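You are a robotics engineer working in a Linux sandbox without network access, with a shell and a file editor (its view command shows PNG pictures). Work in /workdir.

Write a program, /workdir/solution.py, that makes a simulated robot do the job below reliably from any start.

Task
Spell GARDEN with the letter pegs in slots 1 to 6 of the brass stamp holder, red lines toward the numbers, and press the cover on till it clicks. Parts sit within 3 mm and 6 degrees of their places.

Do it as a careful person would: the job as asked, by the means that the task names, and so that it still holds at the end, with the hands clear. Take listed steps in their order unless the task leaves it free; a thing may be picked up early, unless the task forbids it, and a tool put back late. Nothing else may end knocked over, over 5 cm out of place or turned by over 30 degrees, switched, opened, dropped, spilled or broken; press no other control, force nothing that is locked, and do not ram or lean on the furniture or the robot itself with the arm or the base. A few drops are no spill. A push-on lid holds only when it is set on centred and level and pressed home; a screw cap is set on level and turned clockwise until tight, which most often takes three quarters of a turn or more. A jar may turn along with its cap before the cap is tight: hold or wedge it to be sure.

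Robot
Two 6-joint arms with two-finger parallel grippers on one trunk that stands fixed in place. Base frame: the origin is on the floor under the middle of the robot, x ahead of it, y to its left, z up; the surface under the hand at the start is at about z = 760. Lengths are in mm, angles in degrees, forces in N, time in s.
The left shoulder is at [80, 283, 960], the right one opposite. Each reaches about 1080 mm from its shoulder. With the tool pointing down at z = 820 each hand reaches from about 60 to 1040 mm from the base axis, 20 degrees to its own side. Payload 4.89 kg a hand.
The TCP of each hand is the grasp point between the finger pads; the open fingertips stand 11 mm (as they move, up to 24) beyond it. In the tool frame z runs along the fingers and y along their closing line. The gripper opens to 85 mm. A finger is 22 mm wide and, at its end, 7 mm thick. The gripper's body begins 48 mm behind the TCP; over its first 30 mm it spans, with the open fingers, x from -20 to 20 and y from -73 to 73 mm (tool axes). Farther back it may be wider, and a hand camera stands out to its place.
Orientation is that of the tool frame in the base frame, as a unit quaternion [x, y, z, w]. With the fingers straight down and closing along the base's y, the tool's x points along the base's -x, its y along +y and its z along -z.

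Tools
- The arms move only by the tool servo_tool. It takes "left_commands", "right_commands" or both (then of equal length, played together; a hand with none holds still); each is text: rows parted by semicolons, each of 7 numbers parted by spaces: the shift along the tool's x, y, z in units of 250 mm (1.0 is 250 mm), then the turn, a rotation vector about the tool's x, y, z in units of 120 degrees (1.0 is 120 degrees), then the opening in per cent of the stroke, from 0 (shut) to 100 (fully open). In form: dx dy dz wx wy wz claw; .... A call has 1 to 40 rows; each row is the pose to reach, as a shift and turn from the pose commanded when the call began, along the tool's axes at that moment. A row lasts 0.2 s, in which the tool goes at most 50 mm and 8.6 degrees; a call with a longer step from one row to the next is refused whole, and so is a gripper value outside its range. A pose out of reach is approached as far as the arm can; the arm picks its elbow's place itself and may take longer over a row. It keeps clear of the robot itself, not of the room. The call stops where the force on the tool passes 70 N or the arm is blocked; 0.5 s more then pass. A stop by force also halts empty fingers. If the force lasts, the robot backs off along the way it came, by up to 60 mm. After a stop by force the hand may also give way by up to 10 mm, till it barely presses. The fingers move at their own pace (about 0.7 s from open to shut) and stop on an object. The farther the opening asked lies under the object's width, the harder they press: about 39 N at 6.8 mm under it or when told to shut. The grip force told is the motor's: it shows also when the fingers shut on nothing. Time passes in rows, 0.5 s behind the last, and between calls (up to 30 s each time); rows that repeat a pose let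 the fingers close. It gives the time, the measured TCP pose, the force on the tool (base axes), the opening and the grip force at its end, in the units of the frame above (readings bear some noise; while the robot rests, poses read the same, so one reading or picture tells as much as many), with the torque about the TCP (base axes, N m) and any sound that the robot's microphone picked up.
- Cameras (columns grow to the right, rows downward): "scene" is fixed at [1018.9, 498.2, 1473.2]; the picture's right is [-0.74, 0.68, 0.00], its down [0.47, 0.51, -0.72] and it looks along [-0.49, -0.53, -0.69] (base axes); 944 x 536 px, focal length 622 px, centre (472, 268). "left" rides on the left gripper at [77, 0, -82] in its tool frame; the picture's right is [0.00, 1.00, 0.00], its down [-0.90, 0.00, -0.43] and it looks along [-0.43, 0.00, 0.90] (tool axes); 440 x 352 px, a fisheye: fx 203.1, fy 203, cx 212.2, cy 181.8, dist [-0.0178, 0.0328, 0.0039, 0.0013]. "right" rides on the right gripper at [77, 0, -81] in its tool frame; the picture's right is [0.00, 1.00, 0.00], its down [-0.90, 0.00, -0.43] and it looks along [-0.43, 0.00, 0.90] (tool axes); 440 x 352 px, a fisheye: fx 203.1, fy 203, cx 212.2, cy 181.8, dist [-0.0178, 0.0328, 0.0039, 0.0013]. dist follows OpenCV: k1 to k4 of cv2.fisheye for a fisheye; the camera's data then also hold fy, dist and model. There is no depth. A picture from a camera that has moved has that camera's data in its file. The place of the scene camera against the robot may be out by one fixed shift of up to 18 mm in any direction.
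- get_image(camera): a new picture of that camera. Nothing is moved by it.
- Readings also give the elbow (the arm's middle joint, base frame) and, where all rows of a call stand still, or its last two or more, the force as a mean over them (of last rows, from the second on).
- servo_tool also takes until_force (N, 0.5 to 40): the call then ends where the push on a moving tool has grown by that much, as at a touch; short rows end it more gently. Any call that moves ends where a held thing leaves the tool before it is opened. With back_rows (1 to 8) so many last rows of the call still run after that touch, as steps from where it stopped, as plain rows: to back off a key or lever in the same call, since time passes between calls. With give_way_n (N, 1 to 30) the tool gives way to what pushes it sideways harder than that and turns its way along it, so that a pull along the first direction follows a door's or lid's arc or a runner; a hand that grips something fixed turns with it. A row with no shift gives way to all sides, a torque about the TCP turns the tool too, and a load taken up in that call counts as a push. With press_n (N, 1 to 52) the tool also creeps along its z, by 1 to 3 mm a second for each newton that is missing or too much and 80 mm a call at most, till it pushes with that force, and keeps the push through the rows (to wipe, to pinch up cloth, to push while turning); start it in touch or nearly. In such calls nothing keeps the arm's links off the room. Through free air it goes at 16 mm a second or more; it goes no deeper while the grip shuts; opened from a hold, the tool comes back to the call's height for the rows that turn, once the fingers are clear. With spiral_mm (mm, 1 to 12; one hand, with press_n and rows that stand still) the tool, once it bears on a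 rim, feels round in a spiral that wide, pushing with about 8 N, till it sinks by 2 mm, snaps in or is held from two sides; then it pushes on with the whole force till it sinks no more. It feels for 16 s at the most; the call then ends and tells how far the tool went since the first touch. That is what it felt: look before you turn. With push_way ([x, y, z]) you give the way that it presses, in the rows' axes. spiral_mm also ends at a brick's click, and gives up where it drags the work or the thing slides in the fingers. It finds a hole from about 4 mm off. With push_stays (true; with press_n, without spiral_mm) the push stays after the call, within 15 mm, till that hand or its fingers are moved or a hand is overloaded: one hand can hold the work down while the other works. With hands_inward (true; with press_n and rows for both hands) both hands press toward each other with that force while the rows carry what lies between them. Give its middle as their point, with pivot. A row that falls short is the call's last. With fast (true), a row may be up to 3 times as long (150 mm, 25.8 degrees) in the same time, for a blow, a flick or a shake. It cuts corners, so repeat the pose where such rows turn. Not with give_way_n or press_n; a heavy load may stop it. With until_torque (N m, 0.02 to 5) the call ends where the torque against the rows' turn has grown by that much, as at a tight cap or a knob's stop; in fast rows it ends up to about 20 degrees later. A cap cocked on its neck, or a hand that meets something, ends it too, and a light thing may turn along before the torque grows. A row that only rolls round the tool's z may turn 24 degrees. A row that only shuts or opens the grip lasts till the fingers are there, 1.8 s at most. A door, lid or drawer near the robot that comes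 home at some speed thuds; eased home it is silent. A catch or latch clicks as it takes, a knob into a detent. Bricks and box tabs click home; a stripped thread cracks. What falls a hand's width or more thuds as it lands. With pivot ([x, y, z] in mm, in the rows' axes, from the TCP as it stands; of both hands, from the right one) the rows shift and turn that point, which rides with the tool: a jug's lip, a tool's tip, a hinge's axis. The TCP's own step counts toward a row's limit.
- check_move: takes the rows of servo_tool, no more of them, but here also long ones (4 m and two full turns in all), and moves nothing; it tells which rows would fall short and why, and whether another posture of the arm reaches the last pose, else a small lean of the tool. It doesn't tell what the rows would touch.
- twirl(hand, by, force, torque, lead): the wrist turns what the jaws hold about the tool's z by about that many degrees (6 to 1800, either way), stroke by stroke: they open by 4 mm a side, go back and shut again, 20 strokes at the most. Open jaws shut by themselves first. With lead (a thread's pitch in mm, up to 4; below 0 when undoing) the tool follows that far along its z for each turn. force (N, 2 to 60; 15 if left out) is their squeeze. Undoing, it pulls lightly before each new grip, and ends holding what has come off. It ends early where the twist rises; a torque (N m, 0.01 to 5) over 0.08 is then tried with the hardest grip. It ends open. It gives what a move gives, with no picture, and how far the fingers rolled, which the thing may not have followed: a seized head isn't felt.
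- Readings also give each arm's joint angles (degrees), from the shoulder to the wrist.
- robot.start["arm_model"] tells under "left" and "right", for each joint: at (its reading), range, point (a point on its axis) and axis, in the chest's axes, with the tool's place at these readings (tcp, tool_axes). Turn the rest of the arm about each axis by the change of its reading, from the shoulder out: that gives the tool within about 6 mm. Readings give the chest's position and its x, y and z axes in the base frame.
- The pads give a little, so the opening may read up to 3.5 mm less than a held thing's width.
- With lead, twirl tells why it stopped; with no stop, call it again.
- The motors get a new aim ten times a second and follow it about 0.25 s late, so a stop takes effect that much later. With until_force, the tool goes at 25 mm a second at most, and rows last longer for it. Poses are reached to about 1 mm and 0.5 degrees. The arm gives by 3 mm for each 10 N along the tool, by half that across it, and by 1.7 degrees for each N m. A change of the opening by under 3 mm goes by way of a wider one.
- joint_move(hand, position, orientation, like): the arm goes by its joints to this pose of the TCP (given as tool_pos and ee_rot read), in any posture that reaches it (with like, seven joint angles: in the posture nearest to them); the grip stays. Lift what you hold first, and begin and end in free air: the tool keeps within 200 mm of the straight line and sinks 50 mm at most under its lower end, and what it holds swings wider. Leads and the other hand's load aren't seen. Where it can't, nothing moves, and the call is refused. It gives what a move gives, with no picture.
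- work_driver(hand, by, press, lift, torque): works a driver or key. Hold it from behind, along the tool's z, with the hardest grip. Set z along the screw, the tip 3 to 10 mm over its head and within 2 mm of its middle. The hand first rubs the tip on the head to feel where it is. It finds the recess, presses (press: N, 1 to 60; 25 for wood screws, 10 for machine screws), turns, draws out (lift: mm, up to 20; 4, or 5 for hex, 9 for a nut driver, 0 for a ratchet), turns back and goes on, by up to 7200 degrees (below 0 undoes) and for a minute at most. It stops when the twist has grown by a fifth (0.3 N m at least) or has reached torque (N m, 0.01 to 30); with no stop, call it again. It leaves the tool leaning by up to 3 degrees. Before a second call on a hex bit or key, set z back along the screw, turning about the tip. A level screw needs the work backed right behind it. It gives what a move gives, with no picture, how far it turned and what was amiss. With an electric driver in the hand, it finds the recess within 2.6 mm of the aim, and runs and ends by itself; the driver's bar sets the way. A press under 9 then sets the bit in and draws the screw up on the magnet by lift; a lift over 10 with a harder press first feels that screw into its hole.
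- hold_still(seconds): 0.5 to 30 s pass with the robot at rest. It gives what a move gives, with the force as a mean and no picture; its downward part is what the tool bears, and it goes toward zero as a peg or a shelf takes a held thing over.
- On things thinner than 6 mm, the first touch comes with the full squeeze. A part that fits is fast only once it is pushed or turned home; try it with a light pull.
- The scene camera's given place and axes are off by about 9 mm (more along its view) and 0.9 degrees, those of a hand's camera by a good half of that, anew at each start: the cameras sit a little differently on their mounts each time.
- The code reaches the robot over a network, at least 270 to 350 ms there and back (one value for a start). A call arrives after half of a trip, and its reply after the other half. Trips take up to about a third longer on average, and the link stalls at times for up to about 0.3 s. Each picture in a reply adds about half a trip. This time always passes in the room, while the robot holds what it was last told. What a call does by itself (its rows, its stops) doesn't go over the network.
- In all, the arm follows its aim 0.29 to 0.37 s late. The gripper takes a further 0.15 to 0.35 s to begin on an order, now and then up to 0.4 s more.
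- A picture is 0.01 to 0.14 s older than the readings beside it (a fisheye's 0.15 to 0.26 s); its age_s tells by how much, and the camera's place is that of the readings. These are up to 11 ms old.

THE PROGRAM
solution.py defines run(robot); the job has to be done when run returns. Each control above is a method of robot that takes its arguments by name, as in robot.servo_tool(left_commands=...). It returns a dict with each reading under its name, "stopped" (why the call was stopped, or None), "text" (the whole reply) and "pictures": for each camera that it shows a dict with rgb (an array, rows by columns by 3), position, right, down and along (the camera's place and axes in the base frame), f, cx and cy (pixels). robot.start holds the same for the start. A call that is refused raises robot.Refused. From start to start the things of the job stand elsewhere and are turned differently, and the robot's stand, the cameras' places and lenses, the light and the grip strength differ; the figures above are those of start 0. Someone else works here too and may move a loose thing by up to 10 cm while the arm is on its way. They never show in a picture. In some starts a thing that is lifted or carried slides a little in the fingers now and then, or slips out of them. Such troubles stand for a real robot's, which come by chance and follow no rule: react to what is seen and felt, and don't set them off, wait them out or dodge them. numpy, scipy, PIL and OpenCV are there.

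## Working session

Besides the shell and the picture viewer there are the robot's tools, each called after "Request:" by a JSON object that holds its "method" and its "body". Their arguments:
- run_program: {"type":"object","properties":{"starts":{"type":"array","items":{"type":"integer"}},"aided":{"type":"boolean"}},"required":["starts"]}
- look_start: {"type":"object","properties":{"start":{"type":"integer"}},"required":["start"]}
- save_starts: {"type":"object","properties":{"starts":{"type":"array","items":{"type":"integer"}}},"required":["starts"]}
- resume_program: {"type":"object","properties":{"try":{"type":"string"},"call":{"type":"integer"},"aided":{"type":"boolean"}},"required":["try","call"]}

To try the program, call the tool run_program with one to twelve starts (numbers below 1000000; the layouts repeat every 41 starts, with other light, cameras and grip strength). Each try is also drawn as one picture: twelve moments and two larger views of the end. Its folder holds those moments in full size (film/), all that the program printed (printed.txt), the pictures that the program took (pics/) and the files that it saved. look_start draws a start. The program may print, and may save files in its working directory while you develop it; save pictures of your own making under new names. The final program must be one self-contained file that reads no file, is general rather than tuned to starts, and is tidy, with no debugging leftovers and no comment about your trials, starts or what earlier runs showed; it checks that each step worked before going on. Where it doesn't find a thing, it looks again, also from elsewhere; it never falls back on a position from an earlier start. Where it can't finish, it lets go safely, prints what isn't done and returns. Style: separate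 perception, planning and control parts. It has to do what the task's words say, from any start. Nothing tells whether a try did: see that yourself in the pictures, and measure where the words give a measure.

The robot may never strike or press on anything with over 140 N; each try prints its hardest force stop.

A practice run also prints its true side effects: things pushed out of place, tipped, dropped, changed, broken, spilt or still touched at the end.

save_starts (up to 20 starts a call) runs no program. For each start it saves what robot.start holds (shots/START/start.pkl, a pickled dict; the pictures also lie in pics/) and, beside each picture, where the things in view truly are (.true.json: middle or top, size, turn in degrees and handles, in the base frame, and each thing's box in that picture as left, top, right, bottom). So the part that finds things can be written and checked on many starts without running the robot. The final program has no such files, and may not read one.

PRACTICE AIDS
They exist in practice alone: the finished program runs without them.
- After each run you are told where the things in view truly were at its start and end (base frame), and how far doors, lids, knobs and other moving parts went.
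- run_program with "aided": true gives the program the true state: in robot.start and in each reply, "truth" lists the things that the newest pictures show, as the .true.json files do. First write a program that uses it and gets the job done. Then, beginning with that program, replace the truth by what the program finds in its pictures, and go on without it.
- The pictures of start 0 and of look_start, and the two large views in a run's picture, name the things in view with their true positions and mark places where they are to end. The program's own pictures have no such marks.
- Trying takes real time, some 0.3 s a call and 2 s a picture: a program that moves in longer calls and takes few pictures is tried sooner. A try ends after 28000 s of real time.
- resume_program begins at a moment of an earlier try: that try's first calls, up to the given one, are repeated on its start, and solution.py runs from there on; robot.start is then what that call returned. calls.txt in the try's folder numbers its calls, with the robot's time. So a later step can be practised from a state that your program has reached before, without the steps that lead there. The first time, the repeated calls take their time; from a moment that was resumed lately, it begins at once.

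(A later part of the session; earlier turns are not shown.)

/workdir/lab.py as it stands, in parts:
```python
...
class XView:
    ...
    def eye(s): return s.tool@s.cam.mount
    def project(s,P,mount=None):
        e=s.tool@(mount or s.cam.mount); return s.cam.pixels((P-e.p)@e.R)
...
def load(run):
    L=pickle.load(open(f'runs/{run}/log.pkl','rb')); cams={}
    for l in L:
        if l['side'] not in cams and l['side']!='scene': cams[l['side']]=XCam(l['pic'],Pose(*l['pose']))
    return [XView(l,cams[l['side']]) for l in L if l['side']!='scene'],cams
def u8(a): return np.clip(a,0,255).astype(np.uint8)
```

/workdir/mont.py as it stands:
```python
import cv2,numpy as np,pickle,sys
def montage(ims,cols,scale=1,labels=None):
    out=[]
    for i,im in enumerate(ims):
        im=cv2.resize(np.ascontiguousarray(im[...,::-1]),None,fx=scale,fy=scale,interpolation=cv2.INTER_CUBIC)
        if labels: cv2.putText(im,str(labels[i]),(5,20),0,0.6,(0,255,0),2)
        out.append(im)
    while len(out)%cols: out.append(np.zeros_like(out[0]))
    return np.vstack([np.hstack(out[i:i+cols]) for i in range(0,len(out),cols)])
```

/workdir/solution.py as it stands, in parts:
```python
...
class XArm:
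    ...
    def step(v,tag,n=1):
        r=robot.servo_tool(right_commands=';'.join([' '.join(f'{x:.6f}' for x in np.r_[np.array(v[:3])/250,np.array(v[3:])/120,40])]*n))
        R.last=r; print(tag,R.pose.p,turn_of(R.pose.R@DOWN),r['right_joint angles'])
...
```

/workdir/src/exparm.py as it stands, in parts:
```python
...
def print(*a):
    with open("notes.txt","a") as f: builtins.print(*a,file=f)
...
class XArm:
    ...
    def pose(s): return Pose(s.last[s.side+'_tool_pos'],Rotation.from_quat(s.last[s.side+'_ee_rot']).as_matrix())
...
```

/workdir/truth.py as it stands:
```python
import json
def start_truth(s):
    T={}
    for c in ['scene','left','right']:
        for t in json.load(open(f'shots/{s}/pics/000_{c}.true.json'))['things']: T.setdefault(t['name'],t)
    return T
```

View /workdir/tmp/a.png

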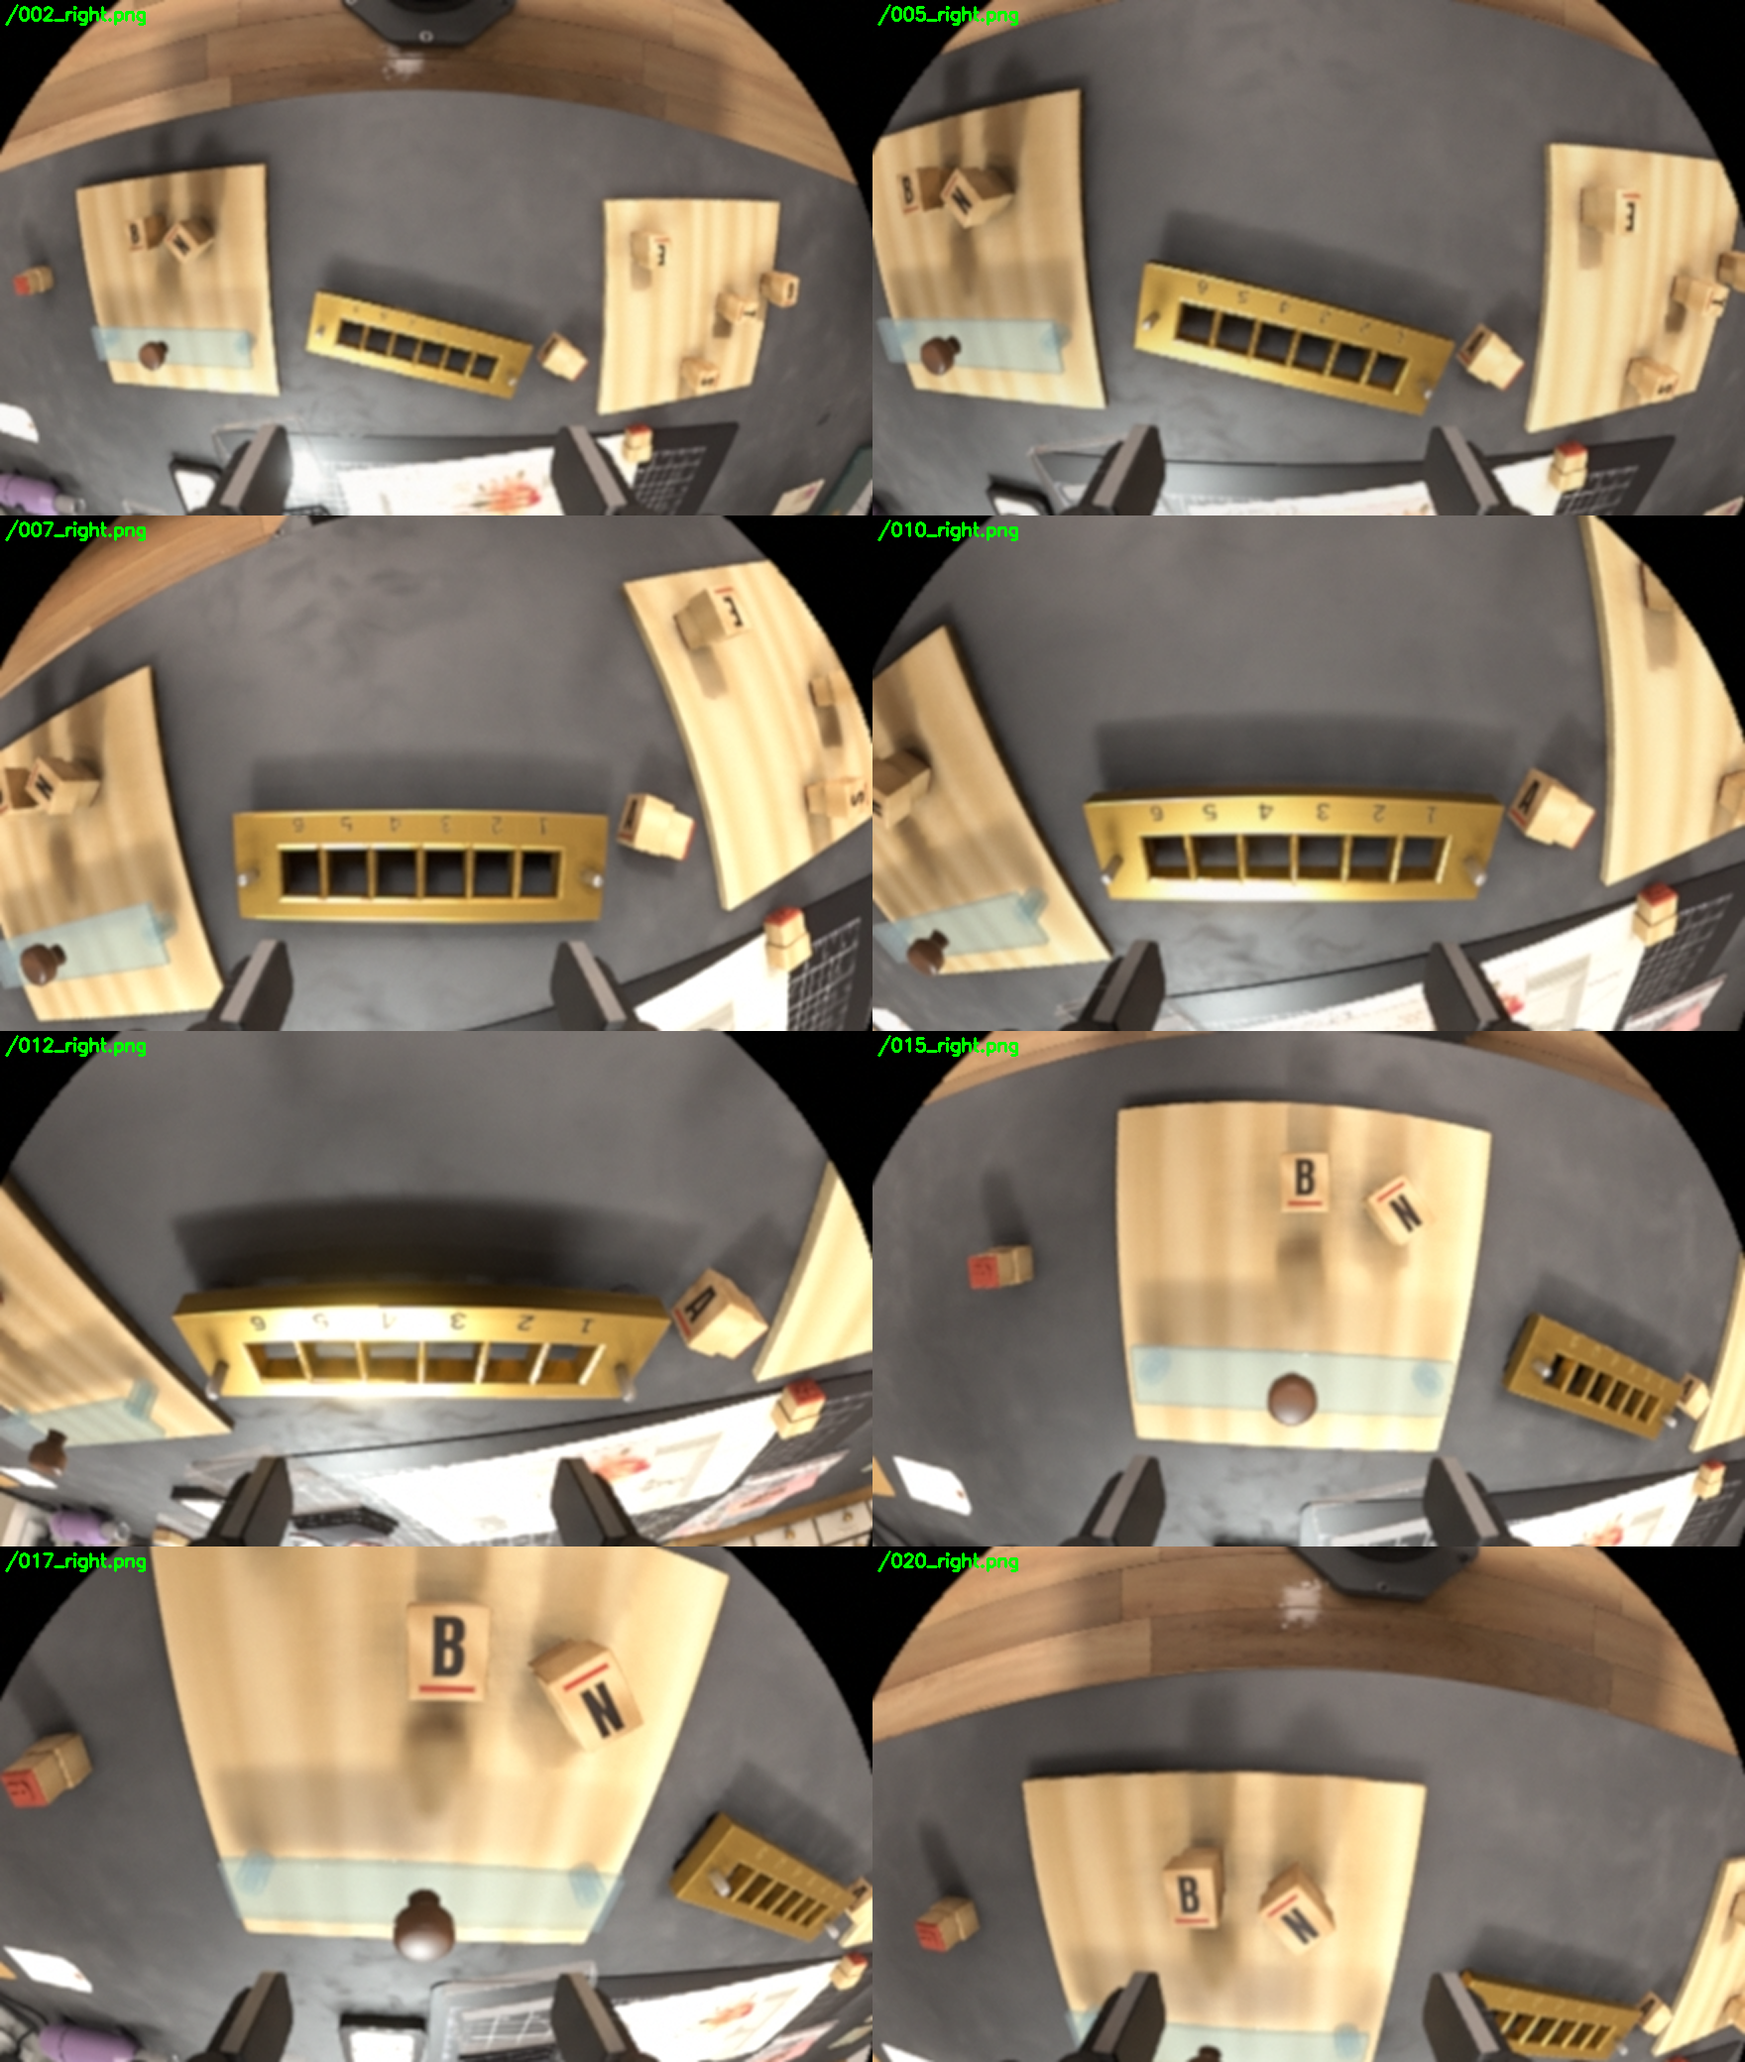

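View /workdir/tmp/b.png

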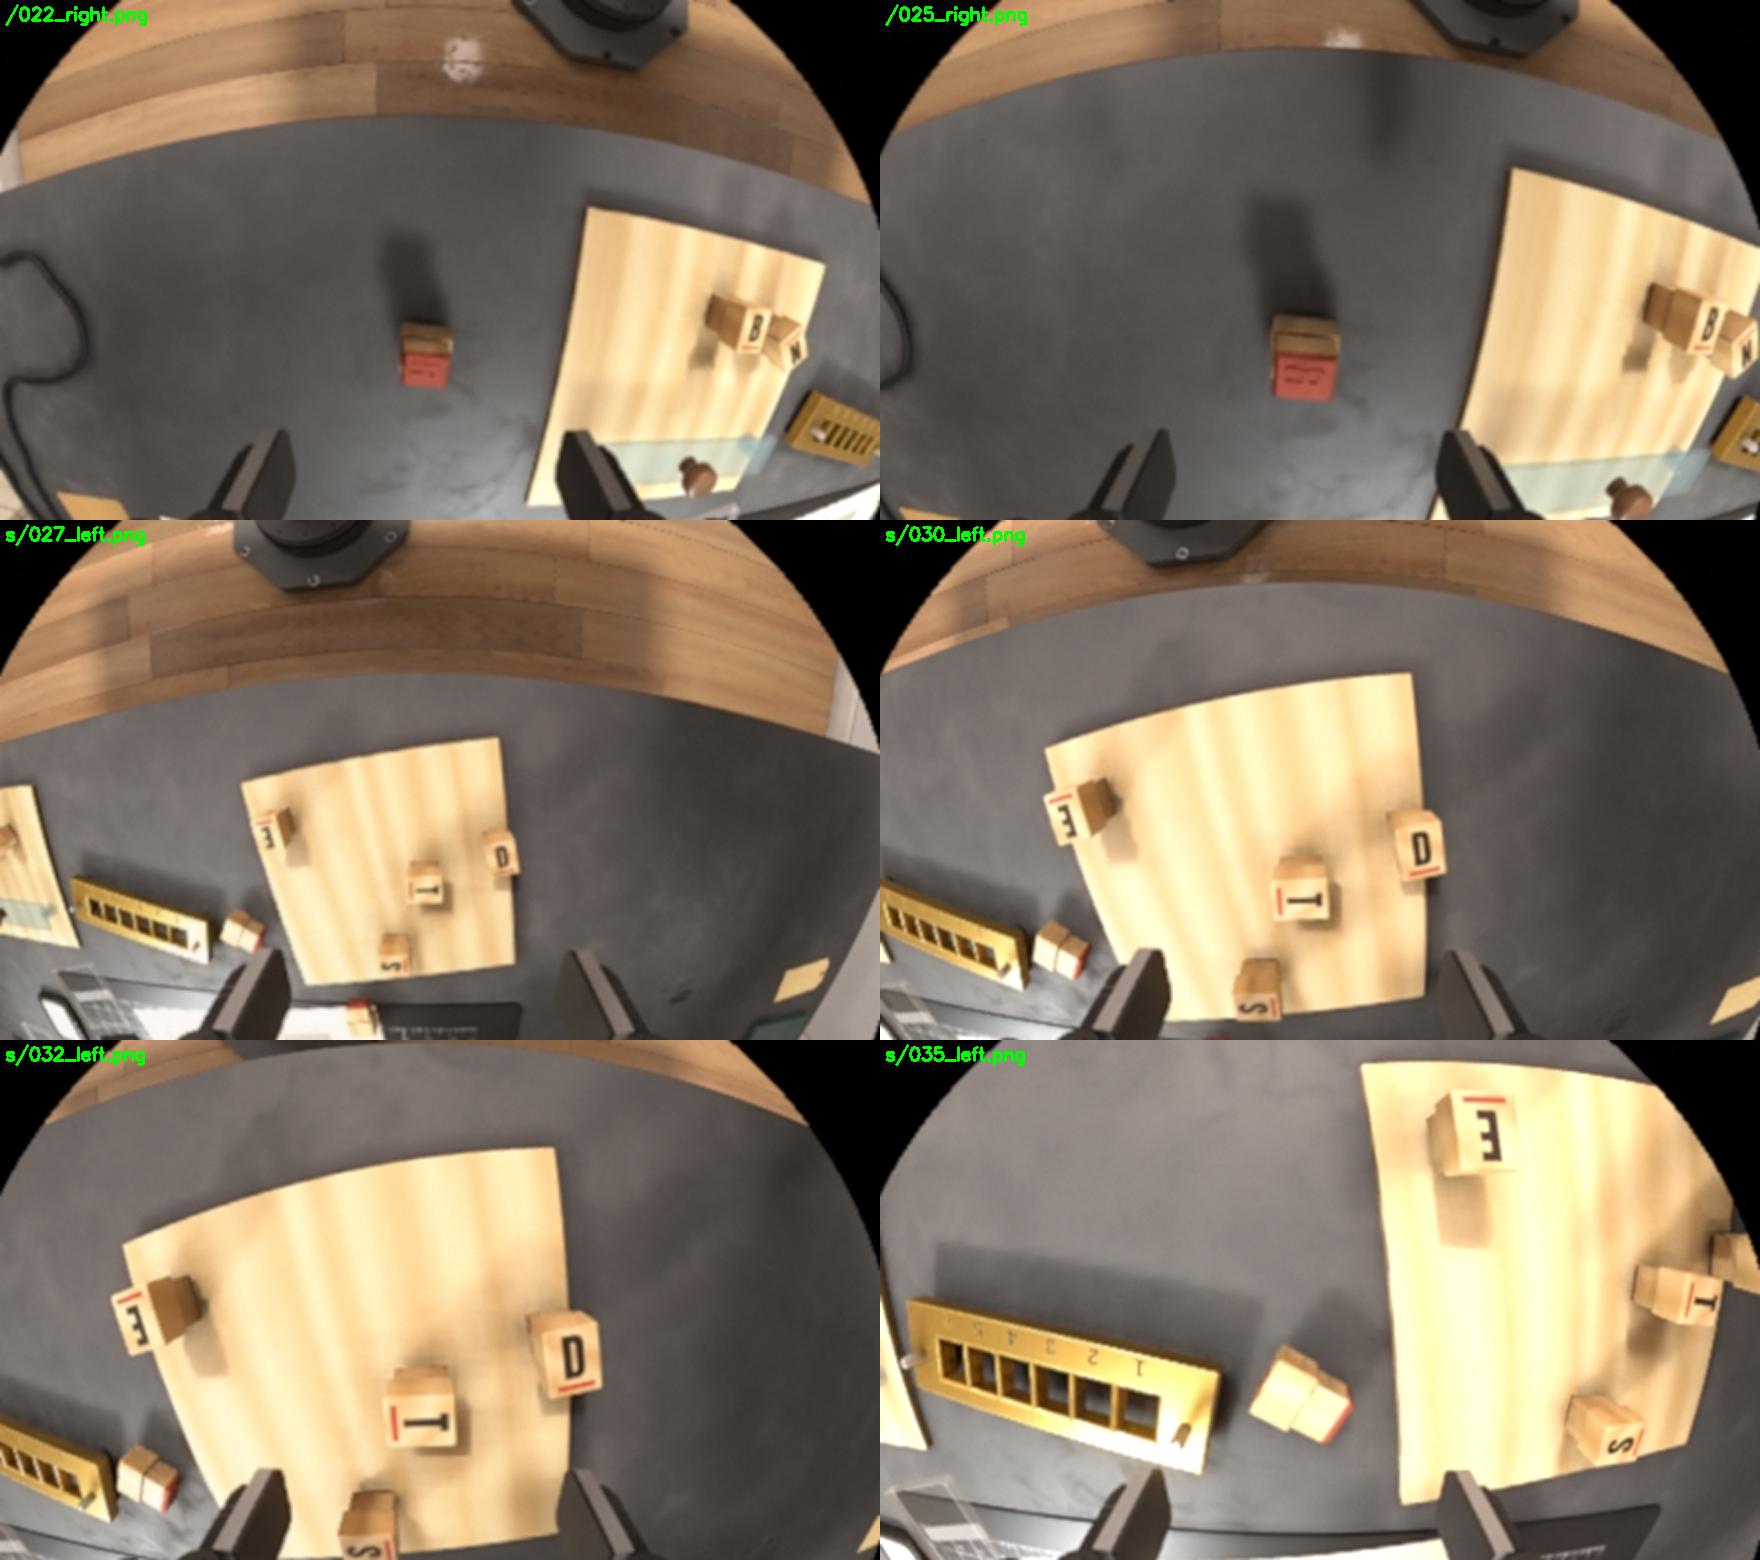

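```bash
cd /workdir && cat > t6.py <<'E'
from lab import *
for s in range(41):
    T=start_truth(s)
    print(s,' | '.join(f"{n[7]} {t['centre'][0]:.0f},{t['centre'][1]:.0f} t{t['tilt']} z{t['foot_top_z'][0]-760:.0f}-{t['foot_top_z'][1]-760:.0f}" for n,t in T.items() if 'peg' in n and t['tilt']), '  C',T['clear cover']['tilt'], 'H',T['stamp holder']['centre'][:2],T['stamp holder']['yaw'])
ims=[]
for s in [22,36]:
    V,cams=load(f'006_start{s}')
    for v in [v for v in V if v.tag[0]=='s'][2:12:3]:
        R,G,B=v.rgb.transpose(2,0,1); red=(R-2*G+B)/(R+30)
        ims+=[u8(v.rgb),u8(np.dstack([128+red*400]*3))]
cv2.imwrite('tmp/a.png',montage(ims,4,1.1))
E
python t6.py
```

```text
0 g 828,206 t81 z0-26 | a 733,104 t90 z0-21 | r 641,-420 t180 z0-37   C 0 H [720.0, -21.0] -105.0
1    C 3 H [626.0, 8.0] 173.0
2 e 698,174 t90 z0-26   C 3 H [657.0, 85.0] -73.0
3 r 752,-248 t90 z0-21 | n 589,-313 t90 z0-21   C 0 H [629.0, 54.0] -80.0
4 n 480,-233 t90 z0-26   C 0 H [622.0, -52.0] -32.0
5 d 508,163 t90 z0-26   C 3 H [626.0, 80.0] -168.0
6 g 799,290 t84 z-2-24 | r 541,-173 t90 z0-21   C 3 H [677.0, -46.0] 146.0
7    C 0 H [683.0, -79.0] 52.0
8 d 547,511 t82 z-3-28 | n 587,-240 t90 z0-21   C 3 H [631.0, 106.0] 36.0
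9    C 3 H [632.0, 140.0] 13.0
10 r 562,-146 t90 z0-21 | e 598,329 t90 z0-21 | n 483,-273 t82 z-3-28   C 3 H [667.0, -63.0] -77.0
11    C 3 H [647.0, 30.0] -49.0
12 g 561,518 t90 z0-26   C 3 H [638.0, 167.0] 25.0
13 a 477,305 t90 z0-21 | e 555,471 t90 z0-21   C 3 H [624.0, 72.0] -28.0
14 g 701,45 t90 z0-21 | e 763,201 t83 z-2-26   C 3 H [636.0, -61.0] -145.0
15 r 593,-53 t90 z0-21 | n 671,-50 t90 z0-21   C 3 H [625.0, 8.0] -165.0
16 d 594,341 t90 z0-21 | n 596,-388 t90 z0-26   C 3 H [654.0, 22.0] 166.0
17 r 799,-233 t82 z-3-28   C 0 H [703.0, 94.0] 132.0
18 r 651,68 t82 z-3-28   C 3 H [681.0, 131.0] 156.0
19 g 624,84 t90 z0-21   C 3 H [650.0, -58.0] -21.0
20 g 730,178 t90 z0-21 | e 645,296 t90 z0-26   C 0 H [700.0, -75.0] -89.0
21 g 481,311 t90 z0-21 | a 722,394 t90 z0-26 | r 756,-226 t82 z-3-28   C 3 H [632.0, 7.0] -179.0
22 a 821,232 t90 z2-23 | d 541,110 t82 z-3-28 | n 534,-193 t90 z0-21   C 0 H [675.0, -81.0] 137.0
23 n 481,-381 t90 z0-26   C 3 H [655.0, -46.0] -62.0
24 a 629,329 t90 z0-26   C 0 H [629.0, -36.0] 127.0
25 r 524,-274 t90 z0-21 | d 488,261 t90 z0-21 | e 501,328 t90 z0-21   C 3 H [623.0, 129.0] -153.0
26    C 0 H [643.0, -87.0] 169.0
27 r 567,-395 t90 z0-21 | n 479,-146 t90 z0-26   C 0 H [625.0, -13.0] -146.0
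28 e 593,69 t90 z0-21   C 0 H [701.0, -42.0] -143.0
29    C 3 H [668.0, 4.0] -78.0
30 a 704,447 t90 z0-26 | d 586,426 t90 z0-26   C 0 H [706.0, 104.0] -163.0
31 a 795,451 t90 z0-21   C 3 H [698.0, 103.0] 173.0
32 g 600,414 t90 z0-26   C 3 H [694.0, 20.0] -63.0
33 r 625,-301 t90 z0-21 | e 750,361 t84 z-2-24   C 3 H [652.0, 79.0] -33.0
34    C 3 H [675.0, 147.0] -83.0
35    C 3 H [625.0, 6.0] -172.0
36 n 624,-74 t50 z-2-38   C 0 H [630.0, 35.0] -100.0
37 n 569,-276 t90 z0-21   C 0 H [692.0, 81.0] 44.0
38 a 760,152 t90 z0-21 | n 829,-254 t82 z-3-28   C 3 H [698.0, 66.0] 154.0
39 r 681,-54 t90 z0-21 | n 693,-339 t82 z-3-28   C 0 H [690.0, 56.0] -105.0
40 r 594,-386 t90 z0-21 | e 741,204 t90 z0-21 | n 752,-305 t90 z0-21   C 0 H [657.0, -6.0] -58.0
```

View /workdir/tmp/a.png

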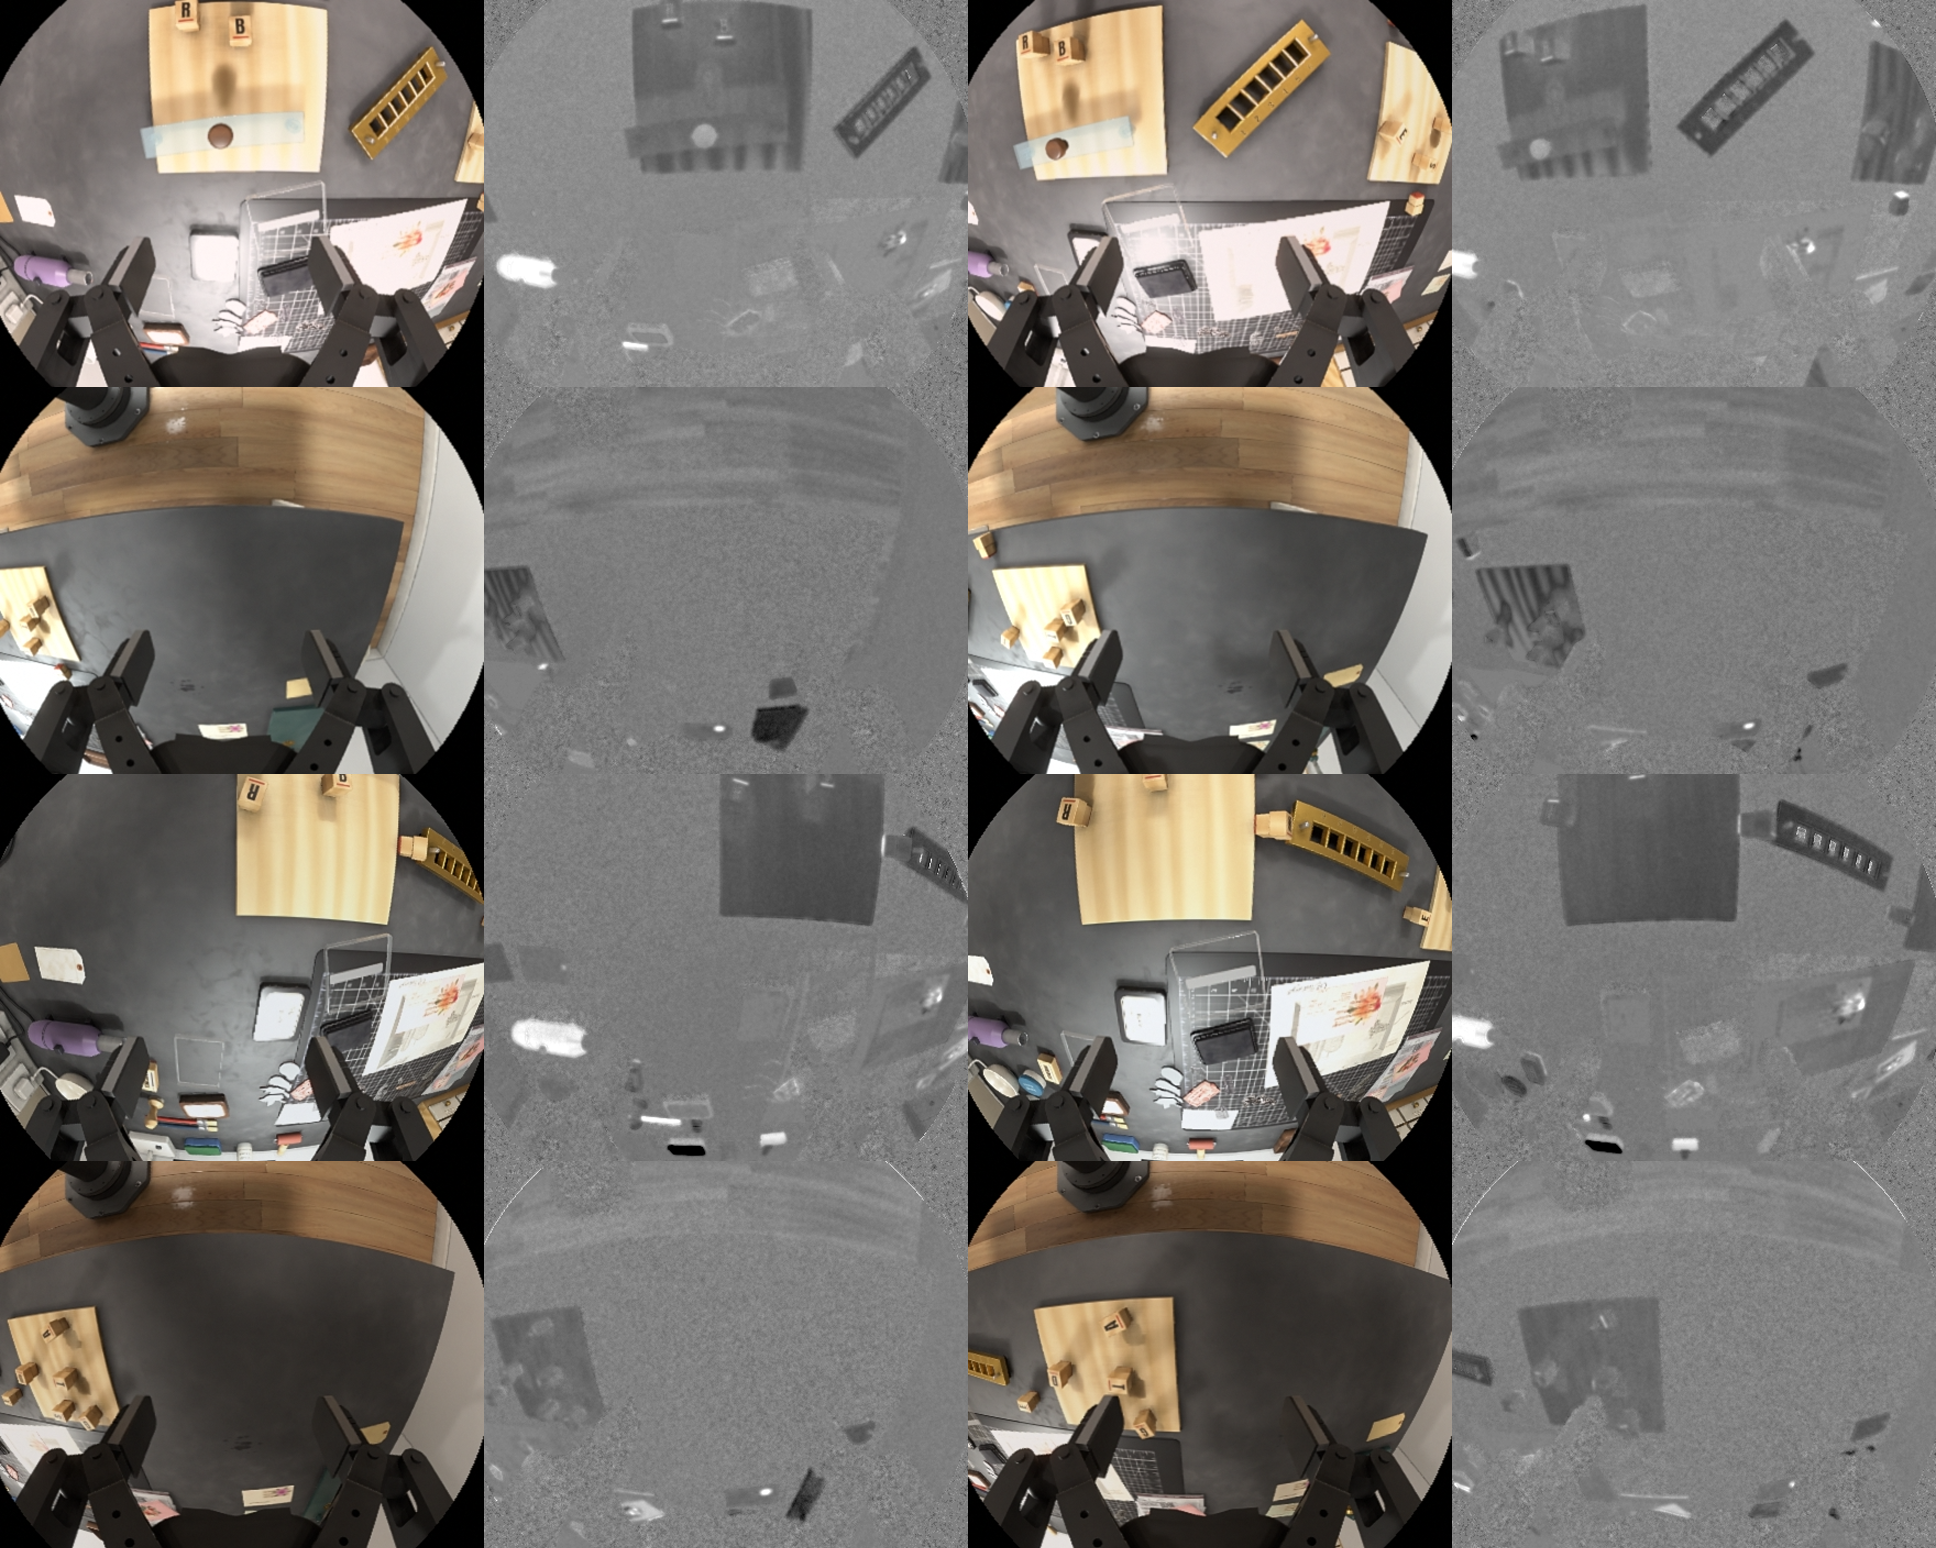

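```bash
cd /workdir && cat > t6.py <<'E'
from lab import *
print([ (s,start_truth(s)['clear cover']['centre'][:2],start_truth(s)['clear cover']['foot_top_z']) for s in range(41)])
ims=[];L=[]
for s in [1,7]:
    V,cams=load(f'007_start{s}'); V={v.tag:v for v in V}
    for t in ['chover','cnear','clift','ctouch']:
        ims.append(u8(V[t].rgb[:330])); L.append(t)
cv2.imwrite('tmp/a.png',montage(ims,3,1.5,L))
E
python t6.py
```

```text
[(0, [713.0, -245.0], [768.0, 818.0]), (1, [597.0, -353.0], [760.0, 819.0]), (2, [694.0, -251.0], [760.0, 819.0]), (3, [629.0, -75.0], [768.0, 818.0]), (4, [663.0, -282.0], [768.0, 818.0]), (5, [643.0, -272.0], [760.0, 819.0]), (6, [755.0, -337.0], [760.0, 819.0]), (7, [720.0, -299.0], [768.0, 818.0]), (8, [698.0, -144.0], [760.0, 819.0]), (9, [657.0, -148.0], [760.0, 819.0]), (10, [702.0, -352.0], [760.0, 819.0]), (11, [653.0, -304.0], [760.0, 819.0]), (12, [653.0, -188.0], [760.0, 819.0]), (13, [651.0, -237.0], [760.0, 819.0]), (14, [650.0, -381.0], [760.0, 819.0]), (15, [652.0, -304.0], [760.0, 819.0]), (16, [519.0, -188.0], [760.0, 819.0]), (17, [699.0, -164.0], [768.0, 818.0]), (18, [716.0, -203.0], [760.0, 819.0]), (19, [745.0, -359.0], [760.0, 819.0]), (20, [654.0, -328.0], [768.0, 818.0]), (21, [650.0, -142.0], [760.0, 819.0]), (22, [730.0, -309.0], [768.0, 818.0]), (23, [698.0, -387.0], [760.0, 819.0]), (24, [664.0, -401.0], [760.0, 810.0]), (25, [680.0, -248.0], [760.0, 819.0]), (26, [652.0, -296.0], [768.0, 818.0]), (27, [675.0, -240.0], [768.0, 818.0]), (28, [722.0, -307.0], [768.0, 818.0]), (29, [698.0, -319.0], [760.0, 819.0]), (30, [698.0, -181.0], [768.0, 818.0]), (31, [614.0, -39.0], [760.0, 819.0]), (32, [710.0, -263.0], [760.0, 819.0]), (33, [570.0, -195.0], [760.0, 819.0]), (34, [568.0, -203.0], [760.0, 819.0]), (35, [682.0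, -146.0], [760.0, 819.0]), (36, [521.0, -84.0], [760.0, 810.0]), (37, [685.0, -169.0], [768.0, 818.0]), (38, [589.0, -303.0], [760.0, 819.0]), (39, [712.0, -197.0], [768.0, 818.0]), (40, [630.0, -264.0], [768.0, 818.0])]
```

View /workdir/tmp/a.png

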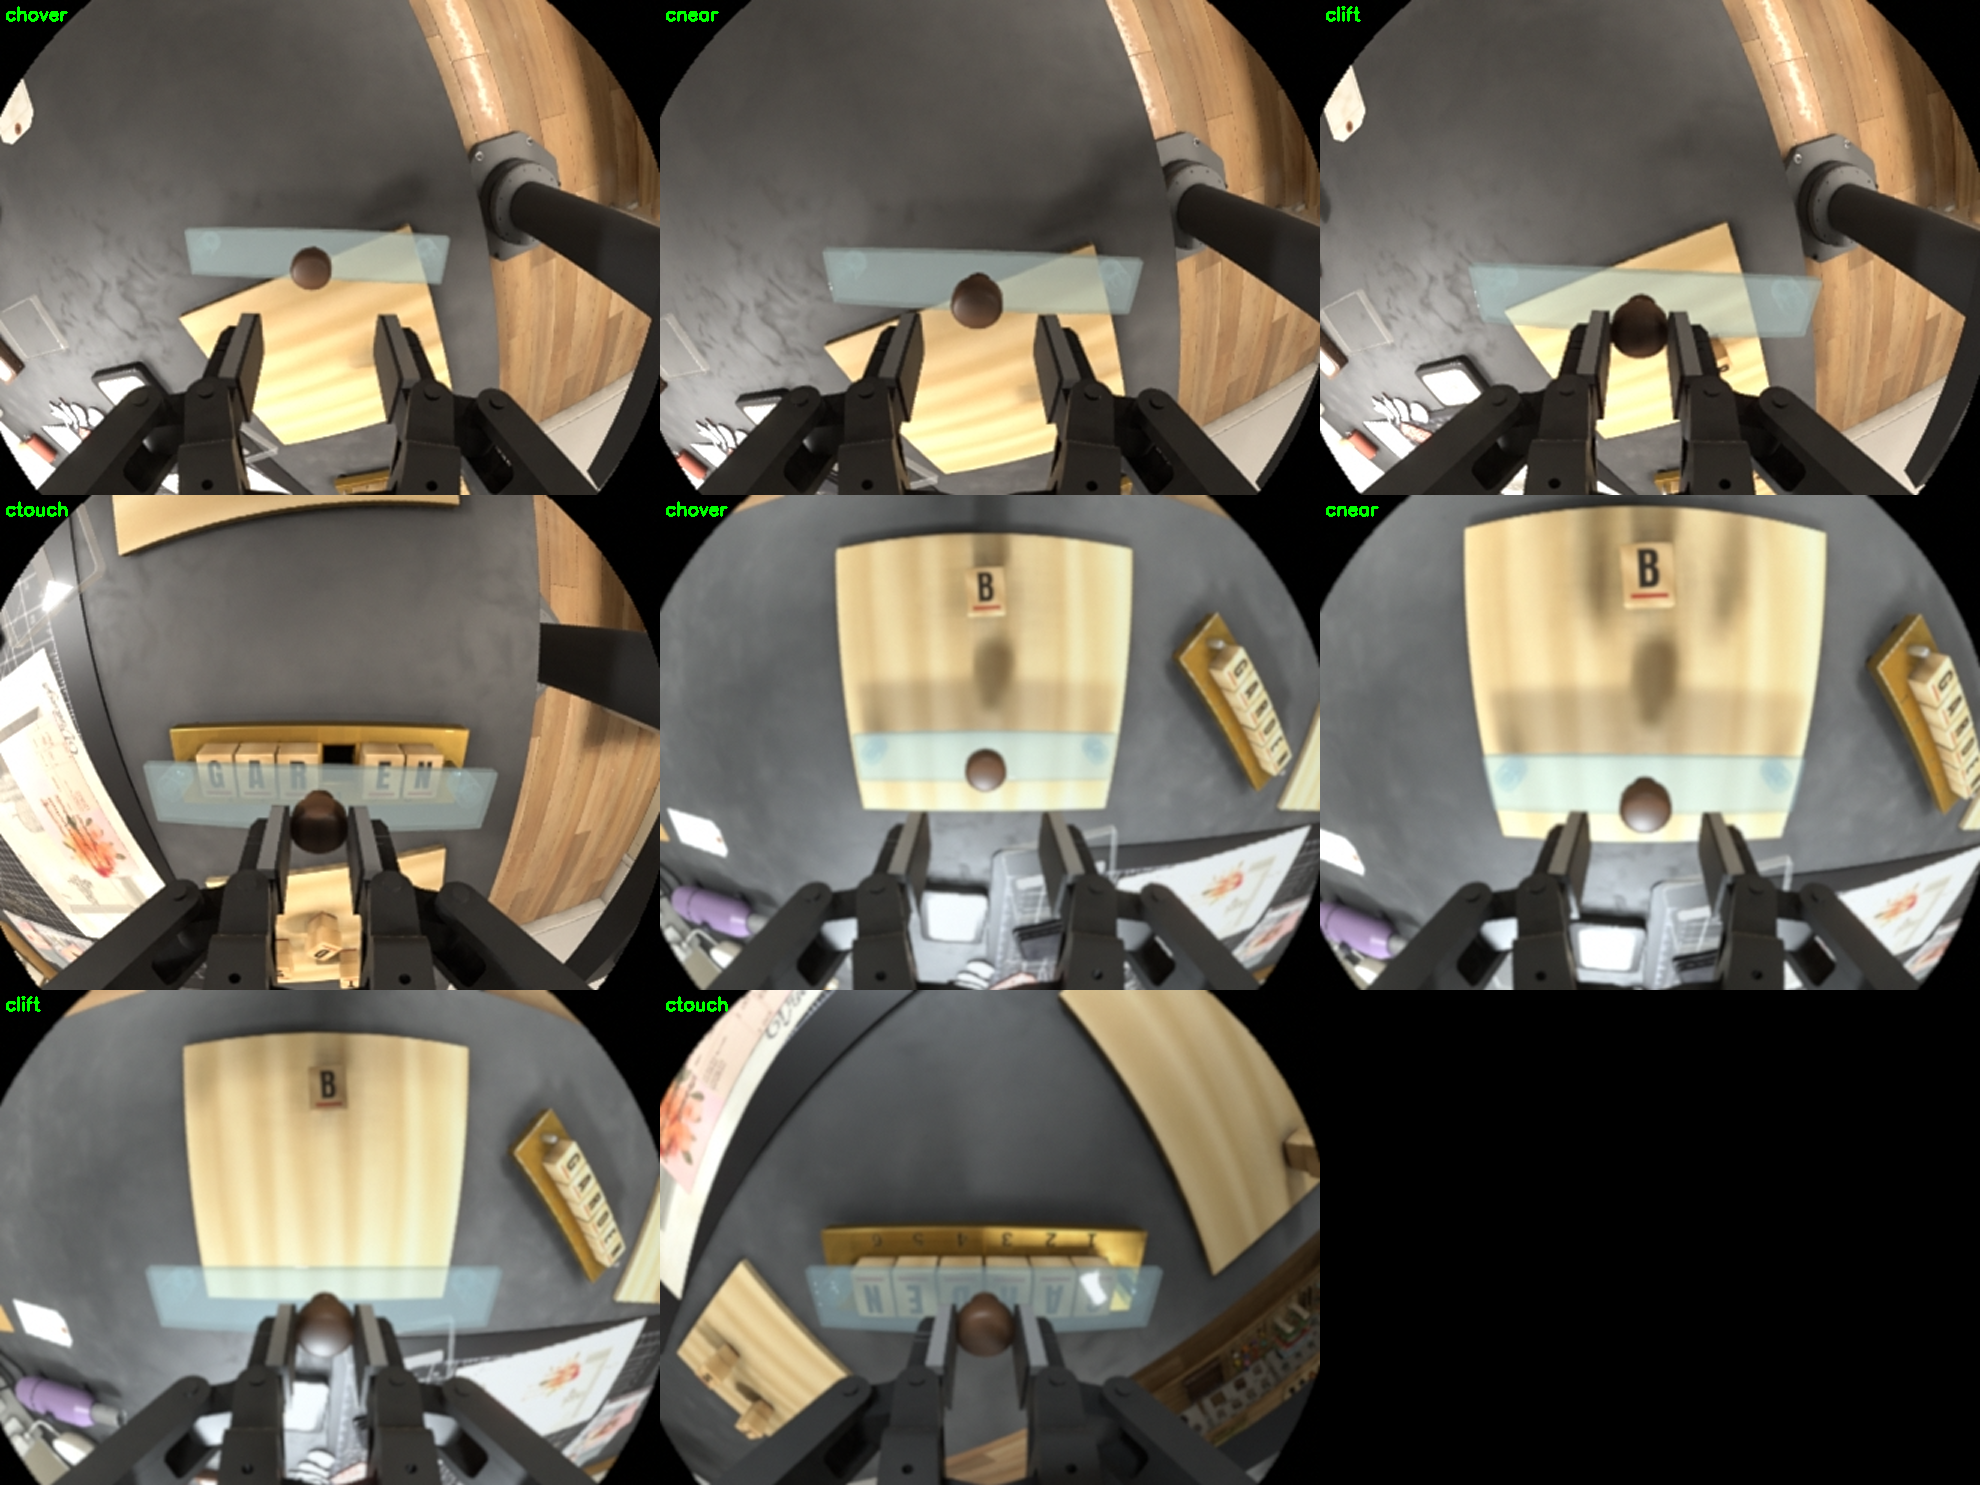

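```bash
mkdir -p /workdir/parts && cd /workdir && cat > parts/a_geometry.py <<'E'
"""Spell GARDEN with letter pegs in the brass stamp holder and press the cover on.

Lengths are in mm, angles in degrees, forces in N. The parts of this file: geometry, shapes
of the things, perception, planning, control, and the job that ties them together.
"""
import itertools
from dataclasses import dataclass
from functools import cached_property, lru_cache

import cv2
import numpy as np
from scipy.optimize import least_squares
from scipy.spatial.transform import Rotation

WORD = "GARDEN"


# ======================================================================================
# Geometry
# ======================================================================================

UP = np.array([0.0, 0.0, 1.0])
DOWN = np.diag([-1.0, 1.0, -1.0])


def rot(vector):
    """The rotation matrix of a rotation vector."""
    return cv2.Rodrigues(np.radians(np.asarray(vector, float)))[0]


def rot_z(angle):
    return rot([0, 0, angle])


def turn_of(R):
    """The rotation vector of a rotation matrix."""
    return Rotation.from_matrix(R).as_rotvec(degrees=True)


def norm(v):
    return np.linalg.norm(v, axis=-1)


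def unit(v):
    return v / (norm(v)[..., None] + 1e-9)


def wrap(angle):
    return (angle + 180.0) % 360.0 - 180.0


def heading(v):
    return np.degrees(np.arctan2(v[1], v[0]))


def grid(*axes):
    """All combinations of the given coordinates, one point a row."""
    return np.array(list(itertools.product(*axes)), float)


class Pose:
    """A rigid placement; calling it maps points from its own frame to the outer one."""

    def __init__(self, p=(0, 0, 0), R=None):
        self.p = np.array(p, float)
        self.R = np.eye(3) if R is None else np.array(R, float)

    def __matmul__(self, other):
        return Pose(self(other.p), self.R @ other.R)

    def __call__(self, points):
        return np.asarray(points, float) @ self.R.T + self.p

    def inv(self):
        return Pose(-self.p @ self.R, self.R.T)

    def shifted(self, shift):
        return Pose(self.p + shift, self.R)

    def at_height(self, z):
        return Pose([self.p[0], self.p[1], z], self.R)

    def nudged(self, step):
        """Shifted by step[:3] and turned about its own origin by step[3:], in outer axes."""
        return Pose(self.p + step[:3], rot(step[3:]) @ self.R)

    def apart(self, other):
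        """Distance and angle to another pose."""
        return norm(self.p - other.p), norm(turn_of(self.R @ other.R.T))

    @property
    def yaw(self):
        return heading(self.R[:, 0])


class Boxes:
    """A solid made of oriented boxes."""

    def __init__(self, centres, axes, halves):
        self.centres, self.axes, self.halves = centres, axes, halves

    @staticmethod
    def spanning(*spans):
        """Boxes along the axes, each given as (x0, x1, y0, y1, z0, z1)."""
        spans = np.array(spans, float).reshape(-1, 3, 2)
        return Boxes(spans.mean(2), np.tile(np.eye(3), (len(spans), 1, 1)), np.ptp(spans, axis=2) / 2)

    def __add__(self, other):
        return Boxes(np.r_[self.centres, other.centres], np.r_[self.axes, other.axes],
                     np.r_[self.halves, other.halves])

    def __getitem__(self, which):
        return Boxes(self.centres[which], self.axes[which], self.halves[which])

    def at(self, pose):
        return Boxes(pose(self.centres), self.axes @ pose.R.T, self.halves)

    def grown(self, margin):
        return Boxes(self.centres, self.axes, self.halves + margin)

    @property
    def corners(self):
        return self.centres[:, None] + (grid(*[(-1, 1)] * 3) * self.halves[:, None]) @ self.axes

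    def gap(self, other, enough=30.0):
        """The least separation from another solid, capped; below zero where they overlap."""
        offsets = other.centres - self.centres[:, None]
        i, j = np.nonzero(norm(offsets) < norm(self.halves)[:, None] + norm(other.halves) + enough)
        a, b = self.axes[i], other.axes[j]
        ways = np.concatenate([a, b, unit(np.cross(a[:, :, None], b[:, None]).reshape(-1, 9, 3))], 1)
        extents = np.concatenate([a * self.halves[i, :, None], b * other.halves[j, :, None]], 1)
        gaps = np.abs(ways @ offsets[i, j, :, None])[..., 0] - np.abs(ways @ extents.transpose(0, 2, 1)).sum(2)
        return np.where(norm(ways) > 0.9, gaps, -np.inf).max(1).min(initial=enough)

    def hide(self, eye, points):
        """For each point: does the solid lie between it and the eye?"""
        start = np.einsum("bij,bj->bi", self.axes, eye - self.centres)[:, None]
        way = (points - eye) @ self.axes.transpose(0, 2, 1) + 1e-9
        one, two = (-self.halves[:, None] - start) / way, (self.halves[:, None] - start) / way
        enter, leave = np.minimum(one, two).max(2), np.maximum(one, two).min(2)
        return ((enter < leave) & (enter < 1) & (leave > 0)).any(0)


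NOTHING = Boxes.spanning()
E
cat > parts/b_shapes.py <<'E'


# ======================================================================================
# Shapes of the things and of the hand
# ======================================================================================

NOMINAL_TABLE = 760.0
BOARD_HEIGHT = 8.0

# Peg: origin in the middle of the letter face, x the way of reading, z out of the face.
PEG_LENGTH, HEAD_LENGTH = 37.0, 18.0
HEAD_SIZE = (21.0, 26.0)
PEG = Boxes.spanning((-10.5, 10.5, -13, 13, -HEAD_LENGTH, 0), (-9, 9, -11, 11, -PEG_LENGTH, -HEAD_LENGTH))
PEG_MIDDLE = np.array([0.0, 0.0, -PEG_LENGTH / 2])
RED_LINE = np.array([0.0, -9.3, 0.0])
RED_FOOT = np.array([0.0, 0.0, -PEG_LENGTH])

# Holder: origin on the top face in the middle of the slots, x from slot 1 to 6, numbers at -y.
HOLDER_HEIGHT, SLOT_PITCH, SEATED_HEIGHT = 20.0, 22.0, 18.0
HOLDER = Boxes.spanning((-88, 88, -28, 22, -HOLDER_HEIGHT, 0), (-81, -74, -3.5, 3.5, 0, 15), (74, 81, -3.5, 3.5, 0, 15))

# Cover: origin on the top of the plate under the knob, x along the plate.
PLATE_HEIGHT, KNOB_RADIUS = 23.0, 12.0
KNOB = np.array([0.0, 0.0, 15.0])
COVER = Boxes.spanning((-87, 87, -17, 17, -3, 0), (-12, 12, -12, 12, 0, 27),
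                       (-84, -71, -6.5, 6.5, -PLATE_HEIGHT, -3), (71, 84, -6.5, 6.5, -PLATE_HEIGHT, -3))


def seat(slot):
    """The pose of a seated peg in the holder's frame; slots count from 0."""
    return Pose([(slot - 2.5) * SLOT_PITCH, 0, SEATED_HEIGHT])


def fingertip(opening):
    """How far the fingertips stand beyond the TCP: the fingers swing on links."""
    return np.sqrt(57.5 ** 2 - (opening / 2 - 5.5) ** 2) - 33.0


@lru_cache(maxsize=None)
def hand(opening):
    """The gripper with its camera in the tool frame; the first four boxes are the fingers."""
    tip, pad = fingertip(opening), opening / 2
    fingers = [(-11, 11, pad, pad + 7.5, tip - 40, tip), (-8, 8, pad + 7, pad + 14, tip - 40, tip - 6)]
    links = [(-20, 20, pad, pad + 33, tip - 62, tip - 38)]
    mirrored = [(x0, x1, s * y0, s * y1, z0, z1) for x0, x1, y0, y1, z0, z1 in fingers + links for s in (-1, 1)]
    return Boxes.spanning(*mirrored, (-20, 20, -73, 73, -90, -48), (-38, 38, -45, 45, -230, -78),
                          (-56, -28, -20, 20, -112, -72), (30, 95, -16, 16, -112, -66))
E
cat > t6.py <<'E'
from lab import *
exec(open('parts/a_geometry.py').read()+open('parts/b_shapes.py').read())
E12=[(i,j) for i in range(8) for j in range(i) if bin(i^j).count('1')==1]
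def draw(im,v,B,k,org=(0,0),col=(0,255,0)):
    for c in B.corners:
        for i,j in E12:
            uv=v.project(c[i]+np.linspace(0,1,8)[:,None]*(c[j]-c[i]))
            cv2.polylines(im,[(((uv-org+.5)*k-.5)*16).astype(np.int32)],False,col,1,cv2.LINE_AA,4)
ims=[]
L=pickle.load(open('runs/008_start3/log.pkl','rb')); V,cams=load('008_start3')
for l,v in zip(L,V):
    if 'other' not in l: continue
    im=cv2.resize(u8(v.rgb**.6*12),None,fx=2,fy=2); draw(im,v,hand(34).at(Pose(*l['other'])),2); ims.append(im)
V,cams=load('007_start7'); V={v.tag:v for v in V}
for t,w in [('chover',60),('gheld',26)]:
    v=V[t]; im=cv2.resize(u8(v.rgb**.6*12),None,fx=2,fy=2); draw(im,v,hand(w)[:7].at(Pose(v.tool.p,v.tool.R)),2); ims.append(im)
print([l['width'] for l in pickle.load(open('runs/007_start7/log.pkl','rb')) if l['tag'] in('chover','gheld')])
cv2.imwrite('tmp/a.png',montage(ims,2,1))
E
python t6.py
```

```text
[25.9, 45.4]
```

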